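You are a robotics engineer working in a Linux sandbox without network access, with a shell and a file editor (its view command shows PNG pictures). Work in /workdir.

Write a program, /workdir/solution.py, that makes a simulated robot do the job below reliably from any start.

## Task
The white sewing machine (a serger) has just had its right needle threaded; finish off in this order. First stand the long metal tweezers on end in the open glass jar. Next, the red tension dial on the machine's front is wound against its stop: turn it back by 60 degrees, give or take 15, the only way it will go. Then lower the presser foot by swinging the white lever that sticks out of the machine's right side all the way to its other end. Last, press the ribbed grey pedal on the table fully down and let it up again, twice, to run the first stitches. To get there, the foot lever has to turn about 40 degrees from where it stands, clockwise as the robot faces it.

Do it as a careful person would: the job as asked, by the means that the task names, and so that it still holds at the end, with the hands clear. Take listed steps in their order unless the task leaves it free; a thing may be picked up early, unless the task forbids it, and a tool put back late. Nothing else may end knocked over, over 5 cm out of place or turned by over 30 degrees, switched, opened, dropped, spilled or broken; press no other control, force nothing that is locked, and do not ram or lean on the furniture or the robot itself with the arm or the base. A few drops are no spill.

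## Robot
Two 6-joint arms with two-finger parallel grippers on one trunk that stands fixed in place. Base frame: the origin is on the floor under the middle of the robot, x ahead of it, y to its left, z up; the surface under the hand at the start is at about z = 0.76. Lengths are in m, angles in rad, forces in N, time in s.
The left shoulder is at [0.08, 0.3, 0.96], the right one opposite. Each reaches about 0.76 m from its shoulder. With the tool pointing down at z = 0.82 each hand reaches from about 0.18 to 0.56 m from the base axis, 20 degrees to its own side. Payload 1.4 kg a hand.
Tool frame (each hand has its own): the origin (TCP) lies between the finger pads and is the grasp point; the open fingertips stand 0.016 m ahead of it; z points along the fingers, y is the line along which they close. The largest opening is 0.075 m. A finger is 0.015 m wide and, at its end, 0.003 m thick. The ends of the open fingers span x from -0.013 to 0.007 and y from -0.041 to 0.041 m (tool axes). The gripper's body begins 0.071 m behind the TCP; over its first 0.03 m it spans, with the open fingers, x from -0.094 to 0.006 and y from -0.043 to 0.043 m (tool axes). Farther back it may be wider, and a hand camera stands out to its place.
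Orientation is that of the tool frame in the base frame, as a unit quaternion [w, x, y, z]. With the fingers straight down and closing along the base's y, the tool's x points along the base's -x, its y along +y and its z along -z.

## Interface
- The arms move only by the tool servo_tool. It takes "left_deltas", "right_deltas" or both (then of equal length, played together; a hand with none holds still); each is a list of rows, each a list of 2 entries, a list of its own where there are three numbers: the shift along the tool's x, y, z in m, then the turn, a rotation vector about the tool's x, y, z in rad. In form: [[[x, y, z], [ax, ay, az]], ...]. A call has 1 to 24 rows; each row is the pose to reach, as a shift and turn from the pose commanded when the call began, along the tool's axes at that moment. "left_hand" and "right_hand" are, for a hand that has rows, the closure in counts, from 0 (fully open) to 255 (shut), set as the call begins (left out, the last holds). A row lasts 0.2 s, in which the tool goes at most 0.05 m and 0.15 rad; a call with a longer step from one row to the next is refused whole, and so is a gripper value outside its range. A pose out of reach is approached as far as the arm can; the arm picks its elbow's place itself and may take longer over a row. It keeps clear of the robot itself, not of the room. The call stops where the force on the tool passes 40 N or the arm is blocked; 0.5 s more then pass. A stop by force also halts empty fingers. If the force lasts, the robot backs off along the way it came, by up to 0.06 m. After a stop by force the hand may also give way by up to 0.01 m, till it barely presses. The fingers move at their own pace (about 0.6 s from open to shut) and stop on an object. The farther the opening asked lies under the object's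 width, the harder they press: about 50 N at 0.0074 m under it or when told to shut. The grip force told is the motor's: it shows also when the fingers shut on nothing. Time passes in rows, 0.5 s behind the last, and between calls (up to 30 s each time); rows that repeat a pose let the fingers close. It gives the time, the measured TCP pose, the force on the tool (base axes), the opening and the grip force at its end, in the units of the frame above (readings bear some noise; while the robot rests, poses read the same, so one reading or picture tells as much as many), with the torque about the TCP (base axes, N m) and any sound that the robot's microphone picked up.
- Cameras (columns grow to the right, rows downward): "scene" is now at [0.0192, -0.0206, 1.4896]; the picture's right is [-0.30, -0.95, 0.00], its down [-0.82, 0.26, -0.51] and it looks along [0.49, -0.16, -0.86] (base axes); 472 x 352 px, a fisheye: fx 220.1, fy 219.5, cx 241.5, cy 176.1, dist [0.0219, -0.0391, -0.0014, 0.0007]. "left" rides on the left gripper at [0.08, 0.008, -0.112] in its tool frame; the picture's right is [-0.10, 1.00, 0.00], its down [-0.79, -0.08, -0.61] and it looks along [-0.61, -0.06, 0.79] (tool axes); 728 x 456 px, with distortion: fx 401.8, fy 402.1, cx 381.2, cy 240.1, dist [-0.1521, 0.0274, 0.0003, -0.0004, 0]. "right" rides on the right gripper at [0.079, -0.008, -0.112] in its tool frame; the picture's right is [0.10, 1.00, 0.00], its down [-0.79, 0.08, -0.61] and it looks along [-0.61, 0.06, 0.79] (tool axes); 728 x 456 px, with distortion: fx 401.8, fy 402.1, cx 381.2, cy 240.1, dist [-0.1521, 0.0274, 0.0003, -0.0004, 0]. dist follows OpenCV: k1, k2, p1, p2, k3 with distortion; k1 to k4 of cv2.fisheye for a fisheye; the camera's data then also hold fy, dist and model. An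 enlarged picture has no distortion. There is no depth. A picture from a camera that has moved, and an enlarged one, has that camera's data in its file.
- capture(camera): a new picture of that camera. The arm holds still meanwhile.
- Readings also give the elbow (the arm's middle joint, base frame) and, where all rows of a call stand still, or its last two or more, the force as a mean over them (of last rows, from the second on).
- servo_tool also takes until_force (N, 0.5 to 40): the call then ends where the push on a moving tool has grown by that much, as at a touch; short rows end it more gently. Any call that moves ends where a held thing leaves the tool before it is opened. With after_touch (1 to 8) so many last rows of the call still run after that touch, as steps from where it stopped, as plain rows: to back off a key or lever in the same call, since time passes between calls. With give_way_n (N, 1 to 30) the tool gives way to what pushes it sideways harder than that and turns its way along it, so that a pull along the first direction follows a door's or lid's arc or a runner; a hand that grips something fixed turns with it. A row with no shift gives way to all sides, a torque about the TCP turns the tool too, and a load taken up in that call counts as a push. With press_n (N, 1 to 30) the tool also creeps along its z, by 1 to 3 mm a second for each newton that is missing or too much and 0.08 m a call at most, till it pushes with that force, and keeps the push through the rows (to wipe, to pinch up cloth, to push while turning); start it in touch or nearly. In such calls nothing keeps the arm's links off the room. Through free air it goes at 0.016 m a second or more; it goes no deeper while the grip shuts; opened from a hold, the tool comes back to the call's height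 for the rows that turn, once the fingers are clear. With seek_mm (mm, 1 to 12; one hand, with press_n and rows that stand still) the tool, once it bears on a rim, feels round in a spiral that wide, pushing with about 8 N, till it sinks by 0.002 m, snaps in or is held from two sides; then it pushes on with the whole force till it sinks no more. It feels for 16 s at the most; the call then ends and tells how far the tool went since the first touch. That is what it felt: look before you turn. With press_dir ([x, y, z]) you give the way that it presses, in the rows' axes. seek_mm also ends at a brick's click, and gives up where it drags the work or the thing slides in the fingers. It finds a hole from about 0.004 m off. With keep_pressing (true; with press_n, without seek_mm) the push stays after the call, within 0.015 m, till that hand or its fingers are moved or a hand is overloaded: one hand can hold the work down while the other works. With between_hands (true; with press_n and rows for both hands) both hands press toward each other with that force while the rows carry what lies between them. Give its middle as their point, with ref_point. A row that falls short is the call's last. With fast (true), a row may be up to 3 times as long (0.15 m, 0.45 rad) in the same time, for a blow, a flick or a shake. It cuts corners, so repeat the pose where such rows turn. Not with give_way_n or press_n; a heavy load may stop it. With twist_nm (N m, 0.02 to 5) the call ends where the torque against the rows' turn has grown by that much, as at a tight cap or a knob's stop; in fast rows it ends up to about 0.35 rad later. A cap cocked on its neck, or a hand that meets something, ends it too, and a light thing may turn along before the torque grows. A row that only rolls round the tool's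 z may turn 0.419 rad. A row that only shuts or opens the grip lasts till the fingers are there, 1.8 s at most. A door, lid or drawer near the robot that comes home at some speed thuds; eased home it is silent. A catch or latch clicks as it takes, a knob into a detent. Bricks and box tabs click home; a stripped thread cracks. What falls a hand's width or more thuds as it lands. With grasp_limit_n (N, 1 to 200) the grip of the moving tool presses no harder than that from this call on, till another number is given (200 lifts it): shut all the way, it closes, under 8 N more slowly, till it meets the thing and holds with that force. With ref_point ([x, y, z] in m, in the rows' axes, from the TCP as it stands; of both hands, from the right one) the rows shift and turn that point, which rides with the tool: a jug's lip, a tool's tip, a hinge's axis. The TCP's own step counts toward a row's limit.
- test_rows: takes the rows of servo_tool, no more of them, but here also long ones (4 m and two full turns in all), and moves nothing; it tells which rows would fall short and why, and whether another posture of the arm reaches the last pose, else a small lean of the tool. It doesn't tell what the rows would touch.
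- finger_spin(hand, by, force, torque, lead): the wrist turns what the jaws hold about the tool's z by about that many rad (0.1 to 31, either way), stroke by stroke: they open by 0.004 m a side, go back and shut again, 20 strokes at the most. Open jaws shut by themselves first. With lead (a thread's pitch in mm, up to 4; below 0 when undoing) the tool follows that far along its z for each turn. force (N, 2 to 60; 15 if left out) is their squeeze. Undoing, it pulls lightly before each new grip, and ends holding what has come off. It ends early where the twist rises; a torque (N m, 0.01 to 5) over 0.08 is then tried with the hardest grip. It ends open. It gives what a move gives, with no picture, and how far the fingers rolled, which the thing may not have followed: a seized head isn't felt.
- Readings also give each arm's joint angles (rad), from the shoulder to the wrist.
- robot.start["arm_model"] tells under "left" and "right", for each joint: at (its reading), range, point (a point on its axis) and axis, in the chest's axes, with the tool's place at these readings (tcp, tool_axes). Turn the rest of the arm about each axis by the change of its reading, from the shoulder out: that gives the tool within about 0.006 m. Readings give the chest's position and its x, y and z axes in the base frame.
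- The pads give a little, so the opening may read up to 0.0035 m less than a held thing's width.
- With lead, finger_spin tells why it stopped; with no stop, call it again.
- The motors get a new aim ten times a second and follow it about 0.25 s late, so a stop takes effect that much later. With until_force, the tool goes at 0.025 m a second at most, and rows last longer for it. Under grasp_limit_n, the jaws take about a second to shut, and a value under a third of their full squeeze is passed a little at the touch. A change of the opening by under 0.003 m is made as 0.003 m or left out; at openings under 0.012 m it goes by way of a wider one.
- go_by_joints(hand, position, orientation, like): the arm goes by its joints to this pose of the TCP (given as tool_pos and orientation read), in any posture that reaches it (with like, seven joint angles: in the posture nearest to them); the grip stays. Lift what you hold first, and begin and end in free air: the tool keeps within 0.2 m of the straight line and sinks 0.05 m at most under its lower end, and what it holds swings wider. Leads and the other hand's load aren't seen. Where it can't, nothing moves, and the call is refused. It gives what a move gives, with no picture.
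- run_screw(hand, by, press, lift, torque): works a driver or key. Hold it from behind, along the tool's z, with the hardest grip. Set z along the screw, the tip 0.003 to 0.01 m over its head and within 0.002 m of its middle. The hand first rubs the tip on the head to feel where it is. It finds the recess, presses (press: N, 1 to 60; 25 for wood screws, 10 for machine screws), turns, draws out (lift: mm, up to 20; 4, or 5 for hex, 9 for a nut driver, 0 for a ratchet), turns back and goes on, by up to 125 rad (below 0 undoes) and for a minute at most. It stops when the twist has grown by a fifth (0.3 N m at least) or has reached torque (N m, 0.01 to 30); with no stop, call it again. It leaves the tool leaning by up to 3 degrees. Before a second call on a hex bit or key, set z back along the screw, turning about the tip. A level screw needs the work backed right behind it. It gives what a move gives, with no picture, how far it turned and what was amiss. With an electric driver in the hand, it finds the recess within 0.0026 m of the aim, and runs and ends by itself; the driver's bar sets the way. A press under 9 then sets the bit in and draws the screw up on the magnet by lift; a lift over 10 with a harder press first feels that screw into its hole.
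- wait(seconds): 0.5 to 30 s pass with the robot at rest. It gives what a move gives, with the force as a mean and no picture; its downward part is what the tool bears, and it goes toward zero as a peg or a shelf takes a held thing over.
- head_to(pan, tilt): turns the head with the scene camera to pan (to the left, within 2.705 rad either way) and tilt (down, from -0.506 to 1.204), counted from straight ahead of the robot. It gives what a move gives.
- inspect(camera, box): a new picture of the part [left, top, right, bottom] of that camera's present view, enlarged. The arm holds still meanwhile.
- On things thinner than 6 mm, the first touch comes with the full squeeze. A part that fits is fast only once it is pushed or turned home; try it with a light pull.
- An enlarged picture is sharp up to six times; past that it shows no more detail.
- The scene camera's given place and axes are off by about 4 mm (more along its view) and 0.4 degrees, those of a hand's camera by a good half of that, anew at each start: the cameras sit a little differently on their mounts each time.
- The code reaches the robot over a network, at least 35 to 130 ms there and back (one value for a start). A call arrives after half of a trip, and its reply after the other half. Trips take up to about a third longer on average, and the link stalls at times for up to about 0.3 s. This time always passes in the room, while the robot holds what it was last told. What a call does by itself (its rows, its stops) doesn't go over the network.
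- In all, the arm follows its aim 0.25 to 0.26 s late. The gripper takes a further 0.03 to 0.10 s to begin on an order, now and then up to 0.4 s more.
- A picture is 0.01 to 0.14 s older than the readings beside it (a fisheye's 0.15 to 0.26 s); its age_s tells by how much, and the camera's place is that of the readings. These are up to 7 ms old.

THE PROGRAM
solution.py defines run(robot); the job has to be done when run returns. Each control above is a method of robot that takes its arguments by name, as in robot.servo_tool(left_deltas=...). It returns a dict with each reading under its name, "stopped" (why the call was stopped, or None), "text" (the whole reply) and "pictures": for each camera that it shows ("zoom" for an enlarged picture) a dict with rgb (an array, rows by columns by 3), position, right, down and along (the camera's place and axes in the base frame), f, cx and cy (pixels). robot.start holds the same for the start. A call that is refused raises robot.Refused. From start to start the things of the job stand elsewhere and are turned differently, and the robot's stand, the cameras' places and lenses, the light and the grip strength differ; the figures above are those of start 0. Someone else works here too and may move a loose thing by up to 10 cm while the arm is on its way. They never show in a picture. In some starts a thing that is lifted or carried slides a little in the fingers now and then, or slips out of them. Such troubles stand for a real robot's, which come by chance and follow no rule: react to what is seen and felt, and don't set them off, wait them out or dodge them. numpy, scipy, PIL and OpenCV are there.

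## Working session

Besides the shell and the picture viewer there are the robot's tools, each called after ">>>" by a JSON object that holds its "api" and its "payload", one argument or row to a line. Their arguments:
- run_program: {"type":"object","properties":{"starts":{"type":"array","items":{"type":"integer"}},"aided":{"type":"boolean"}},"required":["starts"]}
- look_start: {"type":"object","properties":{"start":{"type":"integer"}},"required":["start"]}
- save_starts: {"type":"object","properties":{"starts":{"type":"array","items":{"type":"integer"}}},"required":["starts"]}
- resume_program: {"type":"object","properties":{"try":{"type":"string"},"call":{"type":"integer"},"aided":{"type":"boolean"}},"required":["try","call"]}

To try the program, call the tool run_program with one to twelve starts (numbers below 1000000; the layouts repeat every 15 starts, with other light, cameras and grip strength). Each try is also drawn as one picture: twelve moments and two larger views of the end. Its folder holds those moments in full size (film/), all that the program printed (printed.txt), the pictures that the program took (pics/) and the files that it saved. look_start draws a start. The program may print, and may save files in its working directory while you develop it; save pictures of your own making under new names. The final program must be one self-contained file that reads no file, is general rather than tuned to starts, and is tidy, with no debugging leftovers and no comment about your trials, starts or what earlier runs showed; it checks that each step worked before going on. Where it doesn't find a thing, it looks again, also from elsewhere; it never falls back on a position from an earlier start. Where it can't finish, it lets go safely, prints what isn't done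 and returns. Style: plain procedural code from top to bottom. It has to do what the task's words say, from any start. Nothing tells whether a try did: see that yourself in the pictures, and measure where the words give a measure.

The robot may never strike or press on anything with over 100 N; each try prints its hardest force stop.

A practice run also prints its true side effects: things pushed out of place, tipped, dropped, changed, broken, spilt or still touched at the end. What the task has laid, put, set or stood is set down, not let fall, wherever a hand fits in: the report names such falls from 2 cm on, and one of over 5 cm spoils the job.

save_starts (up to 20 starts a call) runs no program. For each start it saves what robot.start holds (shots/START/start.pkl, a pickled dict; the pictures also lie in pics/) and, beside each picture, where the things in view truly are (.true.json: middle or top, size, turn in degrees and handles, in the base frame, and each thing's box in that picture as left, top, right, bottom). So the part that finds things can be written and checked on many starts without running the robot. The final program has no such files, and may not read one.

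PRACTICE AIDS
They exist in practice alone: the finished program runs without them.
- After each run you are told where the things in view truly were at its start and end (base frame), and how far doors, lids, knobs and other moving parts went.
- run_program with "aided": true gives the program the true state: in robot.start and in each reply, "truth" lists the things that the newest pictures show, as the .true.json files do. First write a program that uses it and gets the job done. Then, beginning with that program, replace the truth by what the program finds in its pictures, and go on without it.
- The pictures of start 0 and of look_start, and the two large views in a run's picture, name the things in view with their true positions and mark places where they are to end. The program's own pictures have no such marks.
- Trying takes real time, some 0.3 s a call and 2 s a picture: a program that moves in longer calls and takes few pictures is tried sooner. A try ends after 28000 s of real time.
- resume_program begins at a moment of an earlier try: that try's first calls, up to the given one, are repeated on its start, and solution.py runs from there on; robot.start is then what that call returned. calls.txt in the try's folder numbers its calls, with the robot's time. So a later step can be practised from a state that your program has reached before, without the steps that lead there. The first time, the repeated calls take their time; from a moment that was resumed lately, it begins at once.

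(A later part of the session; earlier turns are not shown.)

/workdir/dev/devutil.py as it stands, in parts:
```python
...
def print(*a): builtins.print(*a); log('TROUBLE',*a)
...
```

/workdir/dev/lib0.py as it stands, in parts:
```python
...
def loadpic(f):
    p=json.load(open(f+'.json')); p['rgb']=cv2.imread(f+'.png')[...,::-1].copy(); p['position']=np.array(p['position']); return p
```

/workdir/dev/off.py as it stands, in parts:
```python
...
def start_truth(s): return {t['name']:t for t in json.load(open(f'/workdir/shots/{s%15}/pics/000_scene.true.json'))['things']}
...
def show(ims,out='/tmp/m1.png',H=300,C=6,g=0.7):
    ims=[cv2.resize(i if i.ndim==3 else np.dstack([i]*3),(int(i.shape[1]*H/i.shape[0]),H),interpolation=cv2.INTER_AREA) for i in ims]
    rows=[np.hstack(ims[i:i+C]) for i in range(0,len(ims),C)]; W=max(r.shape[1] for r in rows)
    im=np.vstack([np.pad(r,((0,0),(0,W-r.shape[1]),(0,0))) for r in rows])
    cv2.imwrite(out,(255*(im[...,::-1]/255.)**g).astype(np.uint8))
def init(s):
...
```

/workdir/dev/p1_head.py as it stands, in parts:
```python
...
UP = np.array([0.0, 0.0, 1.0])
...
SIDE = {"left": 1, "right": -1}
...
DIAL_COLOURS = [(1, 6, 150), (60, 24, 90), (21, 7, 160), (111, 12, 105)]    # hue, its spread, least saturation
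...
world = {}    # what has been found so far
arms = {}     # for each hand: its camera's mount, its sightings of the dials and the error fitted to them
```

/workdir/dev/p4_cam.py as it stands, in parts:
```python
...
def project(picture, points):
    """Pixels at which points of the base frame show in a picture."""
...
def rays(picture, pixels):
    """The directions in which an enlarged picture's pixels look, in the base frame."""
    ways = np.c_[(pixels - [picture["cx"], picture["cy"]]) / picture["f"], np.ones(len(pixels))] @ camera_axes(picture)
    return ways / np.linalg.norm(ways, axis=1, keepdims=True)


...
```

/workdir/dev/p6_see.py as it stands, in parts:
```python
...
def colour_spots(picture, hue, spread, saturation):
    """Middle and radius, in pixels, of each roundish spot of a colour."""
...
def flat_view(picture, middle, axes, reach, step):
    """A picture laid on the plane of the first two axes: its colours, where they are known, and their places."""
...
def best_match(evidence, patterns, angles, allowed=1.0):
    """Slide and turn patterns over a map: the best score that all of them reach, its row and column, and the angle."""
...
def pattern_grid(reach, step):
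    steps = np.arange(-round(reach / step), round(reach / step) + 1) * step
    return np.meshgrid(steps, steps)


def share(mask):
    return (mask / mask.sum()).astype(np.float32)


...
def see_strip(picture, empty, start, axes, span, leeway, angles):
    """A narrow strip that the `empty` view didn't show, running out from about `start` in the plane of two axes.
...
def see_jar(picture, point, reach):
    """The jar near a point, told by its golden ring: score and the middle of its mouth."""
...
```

View /tmp/m1.png

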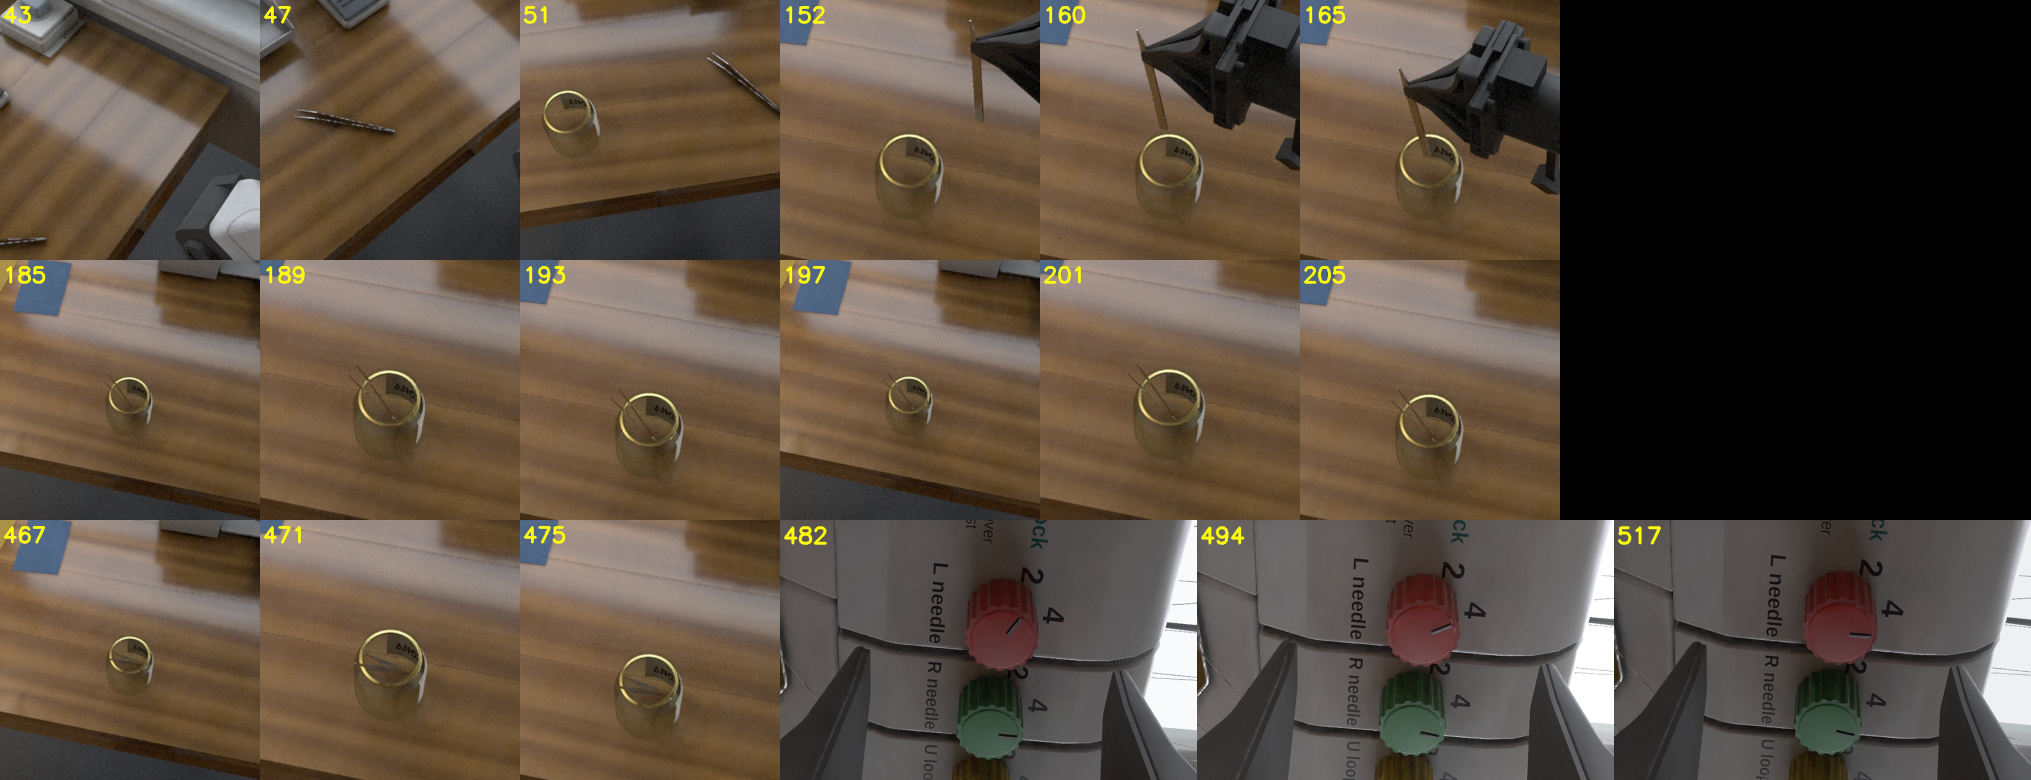

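```bash
cd /workdir; cat runs/029_start51/pics/482_zoom.json; echo; ls runs/029_start51/pics | sed -n '/^48/p' | tr '\n' ' '; cat > dev/t_dial.py <<'EOF'
exec(open('/workdir/dev/off.py').read())
import os
st=pickle.load(open('/workdir/shots/0/start.pkl','rb')); init(0)
for r in sorted(glob.glob('/workdir/runs/'+sys.argv[1]+'_start*')):
    out=[]
    for f in sorted(glob.glob(r+'/pics/*_zoom.json')):
        n=int(os.path.basename(f)[:3]); 
        hand=[h for h in SIDE if os.path.exists(f'{r}/pics/{n-1:03d}_{h}.json')]
        if not hand: continue
        hand=hand[0]; p=loadpic(f[:-5])
        reds=colour_spots(p,*DIAL_COLOURS[0]); greens=colour_spots(p,*DIAL_COLOURS[1])
        if not len(reds) or reds[:,2].max()<0.11*p['rgb'].shape[0] or not len(greens): continue
        red=reds[np.argmax(reds[:,2])]; green=greens[np.argmax(greens[:,2])]
        place,turned=arms[hand]['camera']
        q=dict(p,right=turned[0],down=turned[1],along=turned[2])
        w=rays(q,np.array([red[:2],green[:2]]))
        w=w/w[:,2:]; d=0.0263/np.linalg.norm(w[0]-w[1])
        R=place+w[0]*d; G=place+w[1]*d
        R2=place+w[0]*(0.042-place[2])
        out.append(f"{n}{hand[0]} {(R*1000).round(0)} fix{(R2[:2]*1000).round(1)} g{np.sign(G[0]-R[0]):.0f}")
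    print(r[-7:],' | '.join(out),flush=True)
EOF
python3 dev/t_dial.py 029; python3 dev/t_dial.py 020
```

```text
{"position": [0.557, -0.0443, 0.9975], "right": [0.0655, 0.1506, 0.9864], "down": [-0.6053, -0.7799, 0.1593], "along": [0.7933, -0.6076, 0.04], "f": 1246.9, "cx": 369.2, "cy": 431.9, "age_s": 0.037}
481_right.json 481_right.png 482_zoom.json 482_zoom.png start51 482r [-4.  4. 65.] fix[6.8 2.4] g-1 | 494r [-1.  1. 61.] fix[7.6 0.4] g-1 | 517r [-1.  4. 61.] fix[8.1 2.5] g-1
start52 193r [-18.   3.  90.] fix[5.7 0.6] g1 | 215r [-15.   3.  74.] fix[1.9 1.4] g1 | 228r [-17.   5.  78.] fix[1.8 2.6] g1
start53 190r [-18.   3.  90.] fix[5.1 0.5] g1 | 204r [-16.   2.  76.] fix[1.9 0.5] g1 | 217r [-14.   0.  77.] fix[ 3.8 -1.3] g1
start54 189r [-11.  -1.  65.] fix[ 0.7 -2. ] g1 | 210r [-12.   0.  55.] fix[-4.4 -0.5] g1 | 223r [-12.   2.  57.] fix[-3.8  0.9] g1
start55 198r [ 2.  4. 48.] fix[5.4 3.7] g-1 | 215r [ 7.  2. 42.] fix[6.9 1.6] g-1 | 228r [ 4.  0. 46.] fix[6.  0.1] g-1
start56 200r [-8. -0. 54.] fix[-1.6 -0.9] g-1 | 215r [-6. -1. 58.] fix[ 1.5 -1.8] g-1 | 230r [-4. -1. 55.] fix[ 2.9 -1.4] g-1
start57 216l [-14.  -1.  78.] fix[3.7 0.9] g1 | 231l [-14.  -2.  77.] fix[3.1 0.2] g1 | 247l [-15.  -2.  77.] fix[ 2.8 -0.1] g1
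start58 184l [ 2.  3. 43.] fix[2.4 2.9] g-1 | 198l [ 1.  0. 39.] fix[-0.1  0. ] g-1 | 211l [ 2.  1. 38.] fix[-0.6  0.3] g-1
start59 194r [-4.  2. 54.] fix[2.2 1.5] g-1 | 208r [ 4. -1. 45.] fix[ 5.1 -1.4] g-1 | 222r [-6.  1. 62.] fix[3.8 0.3] g-1
start60 195r [-15.  -2.  82.] fix[ 4.5 -3. ] g1 | 207r [-16.   0.  68.] fix[-1.6 -0.8] g1 | 224r [-14.  -2.  65.] fix[-2.1 -2.7] g1
start61 179r [-10.   1.  66.] fix[ 2.3 -0.3] g-1 | 192r [-11.   4.  74.] fix[4.7 2. ] g-1 | 211r [-7.  2. 65.] fix[4.2 0.6] g-1
start62 185r [-14.   1.  71.] fix[ 0.8 -0.2] g1 | 199r [-9.  0. 60.] fix[-0.1 -0.7] g1 | 213r [-12.  -1.  60.] fix[-2.2 -1.5] g1
start45 201r [-17.   2.  85.] fix[4.7 0.4] g1 | 215r [-17.   4.  70.] fix[-2.   2.3] g1 | 229r [-14.   3.  73.] fix[1.7 1.7] g1
start46 195r [ 3.  2. 47.] fix[5.4 1.6] g-1 | 211r [ 2.  1. 47.] fix[4.2 0.7] g-1
start47 196r [-16.   2.  72.] fix[0.  0.2] g1 | 211r [-12.   1.  56.] fix[-3.9  0.4] g1 | 227r [-12.   1.  57.] fix[-3.7  0.1] g1
start48 190r [-12.  -0.  62.] fix[-1.3 -1.1] g1 | 204r [-10.  -1.  52.] fix[-5.1 -1.7] g1 | 217r [-9.  1. 54.] fix[-3.   0.2] g1
start49 243r [-15.   4.  74.] fix[1.8 1.9] g1 | 254r [-14.   4.  69.] fix[0.4 2.1] g1 | 269r [-12.   4.  66.] fix[0.8 2.9] g1
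start50 229l [-6.  1. 51.] fix[-0.9  1.6] g-1 | 244l [-7. -0. 49.] fix[-2.7  0.3] g-1 | 257l [-16.   1.  66.] fix[-3.4  1.6] g-1
```

```bash
cd /workdir; cat > /tmp/t.py <<'EOF'
exec(open('/workdir/dev/off.py').read())
D='/workdir/runs/029_start51/pics/'
L={n:loadpic(D+f'{n:03d}_zoom') for n in (55,59,63,152,193,205,475)}
for n,p in L.items(): print(n,p['rgb'].shape,p['f'],see_jar(p,np.array([.311,.059,.858]),0.1))
jar=see_jar(L[193],np.array([.311,.059,.858]),0.1)[1]; neck=jar-UP*0.017
ims=[]
for n in (193,205,475):
    print(n,see_strip(L[n],L[59],neck,np.eye(3),(-0.014,0.014),0.018,np.radians(np.arange(0,180,6))))
    new,old=(flat_view(one,neck,np.eye(3),0.05,0.0004)[0] for one in (L[n],L[59]))
    ch=cv2.GaussianBlur(np.log(new+8)-np.log(old+8),(0,0),1.0); ch-=np.median(ch,axis=(0,1))
    ims+=[new.astype(np.uint8),old.astype(np.uint8),np.clip(128+ch*400,0,255).astype(np.uint8)]
show(ims,H=400,C=3,g=0.9)
EOF
python3 /tmp/t.py
```

```text
55 (472, 472, 3) 1317.6 (1.103874546289444, array([0.309, 0.059, 0.858]))
59 (472, 472, 3) 1249.6 (1.107677948474884, array([0.309, 0.06 , 0.858]))
63 (472, 472, 3) 1113.2 (0.0, array([ 0.211, -0.041,  0.858]))
152 (472, 472, 3) 1249.6 (1.0975337088108064, array([0.309, 0.06 , 0.858]))
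193 (472, 472, 3) 1249.6 (1.0939595878124238, array([0.309, 0.06 , 0.858]))
205 (472, 472, 3) 1249.6 (1.0929758250713348, array([0.309, 0.06 , 0.858]))
475 (472, 472, 3) 1249.6 (1.068556797504425, array([0.309, 0.06 , 0.858]))
193 (0.46231454610824585, array([0.298, 0.059, 0.841]), array([0.731, 0.682, 0.   ]))
205 (0.4851493835449219, array([0.303, 0.064, 0.841]), array([0.731, 0.682, 0.   ]))
475 (0.7139220833778381, array([0.297, 0.053, 0.841]), array([0., 1., 0.]))
```

View /tmp/m1.png

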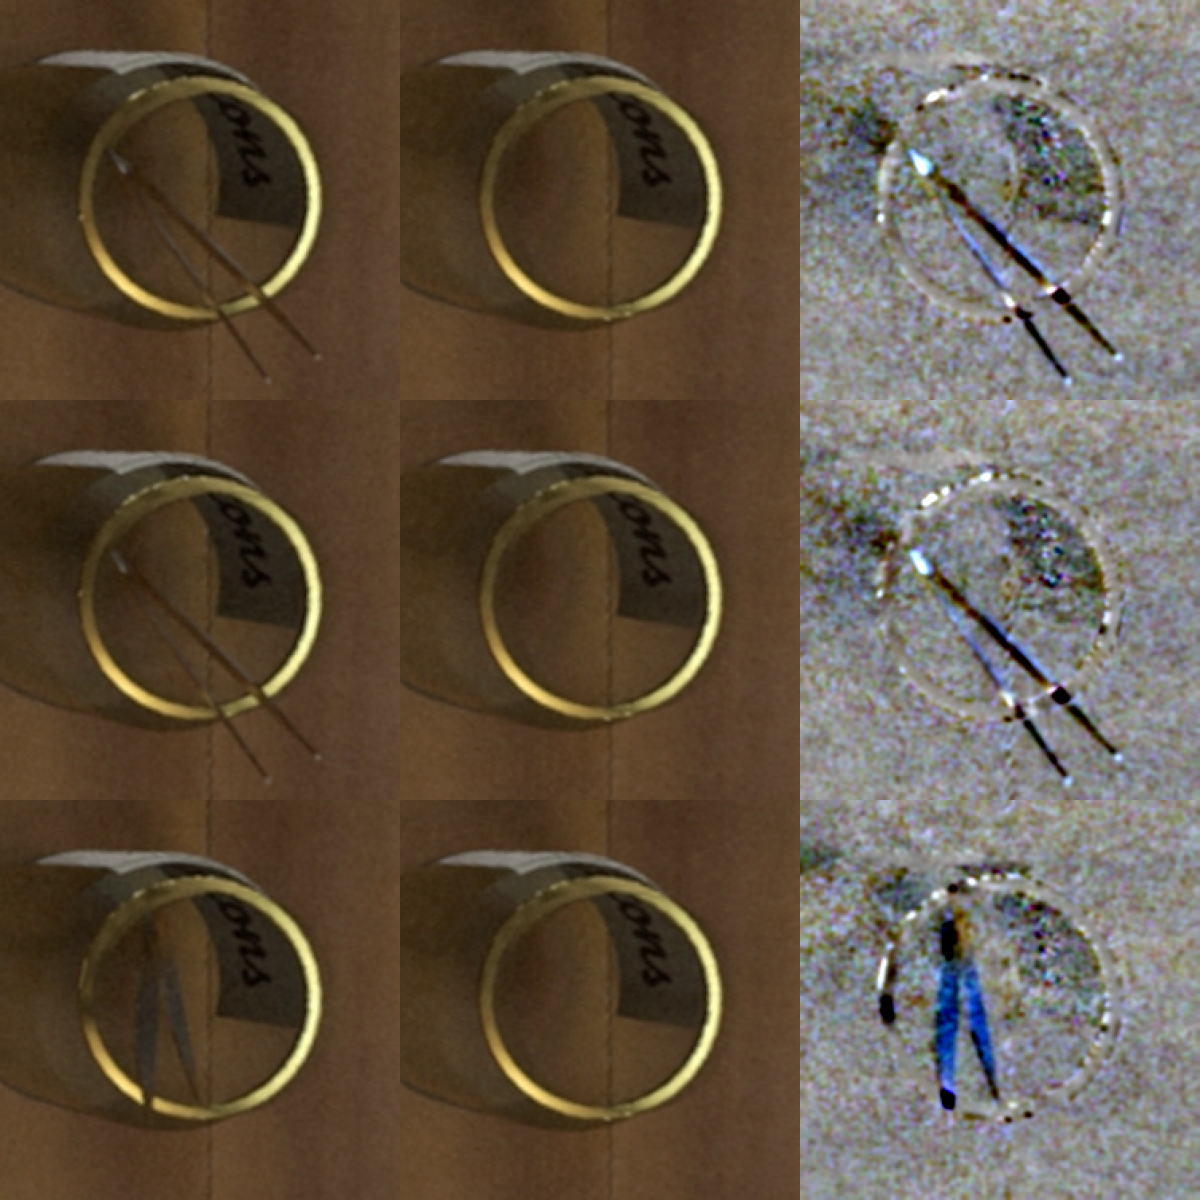

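```bash
cd /workdir; cat > dev/t_end3.py <<'EOF'
exec(open('/workdir/dev/off.py').read())
import os
def strip(picture, empty, start, axes, span, leeway, angles, width, step=0.001, k=2.5):
    (new, known, places), (old, _, _) = (flat_view(one, start, axes, span[1] + leeway, step) for one in (picture, empty))
    change = cv2.GaussianBlur(np.log(new + 8) - np.log(old + 8), (0, 0), 1.0)
    size = np.linalg.norm(change - np.median(change[known], axis=0), axis=-1)
    evidence = np.clip(size / (k * np.median(size[known])) - 1, 0, 1) * known
    x, y = pattern_grid(span[1], step)
    part = (x > span[0]) & (x < span[1])
    edges = [share(part * np.exp(-(y / width) ** 2)) - share(part & (abs(y - aside) < 0.003)) for aside in (-0.013, 0.013)]
    score, place, angle = best_match(evidence, edges, angles, np.linalg.norm(places - start, axis=-1) < leeway)
    return score
if not os.path.exists('/tmp/PN.pkl'):
  P=[];N=[]
  for r in sorted(glob.glob('/workdir/runs/01[5-9]_start*')+glob.glob('/workdir/runs/02[0-8]_start*')):
    try: R=pickle.load(open(r+'/REC.pkl','rb'))
    except Exception as ex: continue
    for k,e in enumerate(R):
        if e['name']=='end':
            w=e['world']; pic=e['picture']; empty=w.get('empty jar')
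            if not empty or '015_start40' in r: continue
            jar=pic.get('jar',w['last jar']); ej=empty.get('jar',jar)
            empty=dict(empty,position=empty['position']+(jar-ej))
            s=see_strip(pic,empty,jar-UP*0.017,np.eye(3),(-0.014,0.014),0.018,np.radians(np.arange(0,180,6)))[0]
            if '019_start37' in r and s<0.5 and e['truth']['tweezers']['centre'][2]>0.8: continue
            (P if s>0.6 else N).append((r[-11:],pic,empty,jar))
  for r in sorted(glob.glob('/workdir/runs/029_start*')):
    Z=[]
    for f in sorted(glob.glob(r+'/pics/*_zoom.json')):
        n=int(os.path.basename(f)[:3])
        if not os.path.exists(f'{r}/pics/{n-1:03d}_scene.json'): continue
        p=loadpic(f[:-5]); t=np.r_[start_truth(int(r[-2:]))['button jar']['centre'][:2],0.858]
        if (t-p['position'])@p['along']<0.97*np.linalg.norm(t-p['position']): continue
        s,j=see_jar(p,t,0.03)
        if s>0.6 and np.linalg.norm(project(p,j+UP*0.05)-np.array(p['rgb'].shape[:2])/2)<22 and p['f']*0.12/np.linalg.norm(j+UP*.05-p['position'])>0.45*p['rgb'].shape[0]: Z.append((n,p,j))
    print(r[-7:],[z[0] for z in Z])
    e=Z[0]
    for z in Z[4:]: P.append((r[-7:]+f'_{z[0]}',z[1],dict(e[1],position=e[1]['position']+z[2]-e[2]),z[2]))
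  pickle.dump((P,N),open('/tmp/PN.pkl','wb'))
P,N=pickle.load(open('/tmp/PN.pkl','rb'))
print(len(P),len(N))
A=np.radians(np.arange(0,180,4))
for width,step,k in ((0.003,0.001,2.5),(0.0015,0.001,2.5),(0.001,0.001,2.5),(0.001,0.0007,2.5),(0.001,0.001,3)):
    f=lambda pic,em,jar: strip(pic,em,jar-UP*0.017,np.eye(3),(-0.014,0.014),0.018,A,width,step,k)
    p=sorted((round(f(*x[1:]),2),x[0]) for x in P)
    n0=sorted(round(f(*x[1:]),2) for x in N)
    n=sorted(round(max(f(pic,dict(em,position=em['position']+d),jar) for d in ([0.0008,0,0],[0,0.0008,0])),2) for _,pic,em,jar in N)
    print(width,step,k,'pos',p[:5],'neg',n0[-5:],'shifted',n[-5:],flush=True)
EOF
python3 dev/t_end3.py
```

```text
start51 [59, 152, 160, 165, 193, 205, 217, 475]
start52 [51, 147, 153, 161, 186]
start53 [55, 144, 150, 156, 183]
start54 [55, 142, 148, 156, 182]
start55 [55, 152, 158, 164, 191]
start56 [55, 151, 156, 164, 192]
start57 [55, 167, 174, 182, 210]
start58 [51, 138, 144, 151, 177]
start59 [51, 148, 154, 161, 187]
start60 [55, 149, 154, 162, 188]
start61 [39, 131, 137, 145, 172]
start62 [51, 139, 145, 152, 178]
43 29
0.003 0.001 2.5 pos [(0.45, 'start51_217'), (0.47, 'start51_193'), (0.49, 'start51_205'), (0.5, 'start51_475'), (0.75, 'start59_187')] neg [0.19, 0.19, 0.21, 0.23, 0.24] shifted [0.21, 0.22, 0.22, 0.26, 0.31]
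0.0015 0.001 2.5 pos [(0.68, 'start51_475'), (0.7, 'start51_217'), (0.73, 'start51_193'), (0.76, 'start51_205'), (0.91, '016_start39')] neg [0.24, 0.25, 0.29, 0.29, 0.31] shifted [0.26, 0.26, 0.29, 0.31, 0.33]
0.001 0.001 2.5 pos [(0.72, 'start51_475'), (0.83, 'start51_217'), (0.85, 'start51_193'), (0.89, 'start51_205'), (0.95, '016_start39')] neg [0.27, 0.28, 0.31, 0.32, 0.36] shifted [0.28, 0.29, 0.32, 0.33, 0.35]
0.001 0.0007 2.5 pos [(0.66, 'start51_475'), (0.81, 'start51_193'), (0.82, 'start51_217'), (0.87, 'start51_205'), (0.92, 'start61_172')] neg [0.26, 0.26, 0.27, 0.34, 0.36] shifted [0.43, 0.43, 0.45, 0.46, 0.49]
0.001 0.001 3 pos [(0.55, 'start51_475'), (0.72, 'start51_217'), (0.78, 'start51_193'), (0.81, 'start51_205'), (0.89, '015_start38')] neg [0.2, 0.21, 0.23, 0.29, 0.34] shifted [0.21, 0.22, 0.22, 0.23, 0.29]
```

```bash
cd /workdir; python3 - <<'EOF'
s=open('dev/t_end3.py').read()
i=s.index("for width,step,k in")
open('/tmp/t.py','w').write(s[:i]+'''
for width,span,lee in ((0.001,0.011,0.018),(0.001,0.009,0.018),(0.001,0.007,0.02),(0.0015,0.007,0.02)):
    f=lambda pic,em,jar: strip(pic,em,jar-UP*0.017,np.eye(3),(-span,max(span,0.0161)) if 0 else (-span,span),lee,A,width)
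    p=sorted((round(f(*x[1:]),2),x[0]) for x in P)
    n0=sorted(round(f(*x[1:]),2) for x in N)
    n=sorted(round(max(f(pic,dict(em,position=em['position']+d),jar) for d in ([0.0008,0,0],[0,0.0008,0])),2) for _,pic,em,jar in N)
    print(width,span,'pos',p[:5],'neg',n0[-5:],'shifted',n[-5:],flush=True)
''')
t=open('/tmp/t.py').read().replace("x, y = pattern_grid(span[1], step)","x, y = pattern_grid(0.02, step)").replace("span[1] + leeway","0.02 + leeway")
open('/tmp/t.py','w').write(t)
EOF
python3 /tmp/t.py
```

```text
43 29
0.001 0.011 pos [(0.87, 'start51_217'), (0.9, 'start51_193'), (0.93, 'start51_205'), (0.93, 'start51_475'), (0.97, '015_start44')] neg [0.38, 0.4, 0.43, 0.44, 0.46] shifted [0.37, 0.41, 0.41, 0.44, 0.49]
0.001 0.009 pos [(0.89, 'start51_217'), (0.9, 'start51_193'), (0.94, 'start51_205'), (0.94, 'start51_475'), (0.99, '016_start39')] neg [0.44, 0.46, 0.47, 0.48, 0.52] shifted [0.4, 0.4, 0.43, 0.46, 0.51]
0.001 0.007 pos [(0.89, 'start51_217'), (0.94, 'start51_205'), (0.96, 'start51_193'), (0.96, 'start51_475'), (1.0, '016_start25')] neg [0.54, 0.6, 0.62, 0.66, 0.69] shifted [0.59, 0.62, 0.64, 0.66, 0.76]
0.0015 0.007 pos [(0.78, 'start51_217'), (0.84, 'start51_205'), (0.85, 'start51_193'), (0.93, 'start51_475'), (0.98, '015_start44')] neg [0.51, 0.52, 0.58, 0.6, 0.63] shifted [0.51, 0.56, 0.6, 0.63, 0.7]
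```

```bash
cd /workdir; cat > dev/t_dial2.py <<'EOF'
exec(open('/workdir/dev/off.py').read())
import os
init(0); ims=[]; S=[]
for r in sorted(glob.glob('/workdir/runs/029_start*')+glob.glob('/workdir/runs/020_start*')):
    k=0
    for f in sorted(glob.glob(r+'/pics/*_zoom.json')):
        n=int(os.path.basename(f)[:3]); 
        hand=[h for h in SIDE if os.path.exists(f'{r}/pics/{n-1:03d}_{h}.json')]
        if not hand: continue
        hand=hand[0]; p=loadpic(f[:-5])
        reds=colour_spots(p,*DIAL_COLOURS[0]); greens=colour_spots(p,*DIAL_COLOURS[1])
        if not len(reds) or reds[:,2].max()<0.11*p['rgb'].shape[0] or not len(greens): continue
        red=reds[np.argmax(reds[:,2])]; green=greens[np.argmax(greens[:,2])]
        place,turned=arms[hand]['camera']
        side=1 if green[1]>red[1] else -1
        A=np.array([[0,0,1],[side,0,0],[0,side,0]],float)
        tcp=np.array([-0.035,0,0]); T=turned@A.T
        S.append((r[-7:],n,dict(p,position=tcp+A@place,right=T[0],down=T[1],along=T[2])))
pickle.dump(S,open('/tmp/dials.pkl','wb'))
world.update(axes=np.eye(3),dial=np.zeros(3))
last=None
for nm,n,p in S:
    colours, known, places = flat_view(p, np.zeros(3), np.array([[0, 0], [0, -1], [1, 0]]), 0.024, 0.0002)
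    red, green, blue = np.moveaxis(np.log(cv2.GaussianBlur(colours, (0, 0), 1.0) + 5), -1, 0)
    reddish = (cv2.GaussianBlur(red - 2 * green + blue, (0, 0), 2) > 0.25) & (red > green) & known
    o=cv2.findContours(reddish.astype(np.uint8), cv2.RETR_EXTERNAL, cv2.CHAIN_APPROX_NONE)[0]
    im=(255*(colours/colours.max())**0.8).astype(np.uint8).copy(); cv2.polylines(im,[cv2.convexHull(max(o,key=cv2.contourArea))],True,(0,255,255),1)
    hsv = cv2.cvtColor(cv2.GaussianBlur(colours.astype(np.uint8), (0, 0), 1.2), cv2.COLOR_RGB2HSV).astype(int)
    hue,spread,sat=DIAL_COLOURS[0]
    mask = (abs((hsv[..., 0] - hue + 90) % 180 - 90) <= spread) & (hsv[..., 1] > sat) & (hsv[..., 2] > 5)
    mask = cv2.morphologyEx(mask.astype(np.uint8), cv2.MORPH_OPEN, np.ones((5, 5)))
    o=cv2.findContours(mask, cv2.RETR_EXTERNAL, cv2.CHAIN_APPROX_NONE)[0]
    cv2.polylines(im,[cv2.convexHull(max(o,key=cv2.contourArea))],True,(255,255,0),1)
    cv2.drawMarker(im,(120,120),(255,255,255),0,8); cv2.putText(im,nm[5:],(2,14),0,0.5,(255,255,0),1)
    if nm!=last: ims.append(im)
    last=nm
show(ims,H=300,C=6,g=1)
EOF
python3 dev/t_dial2.py
```

```text
(no output)
```

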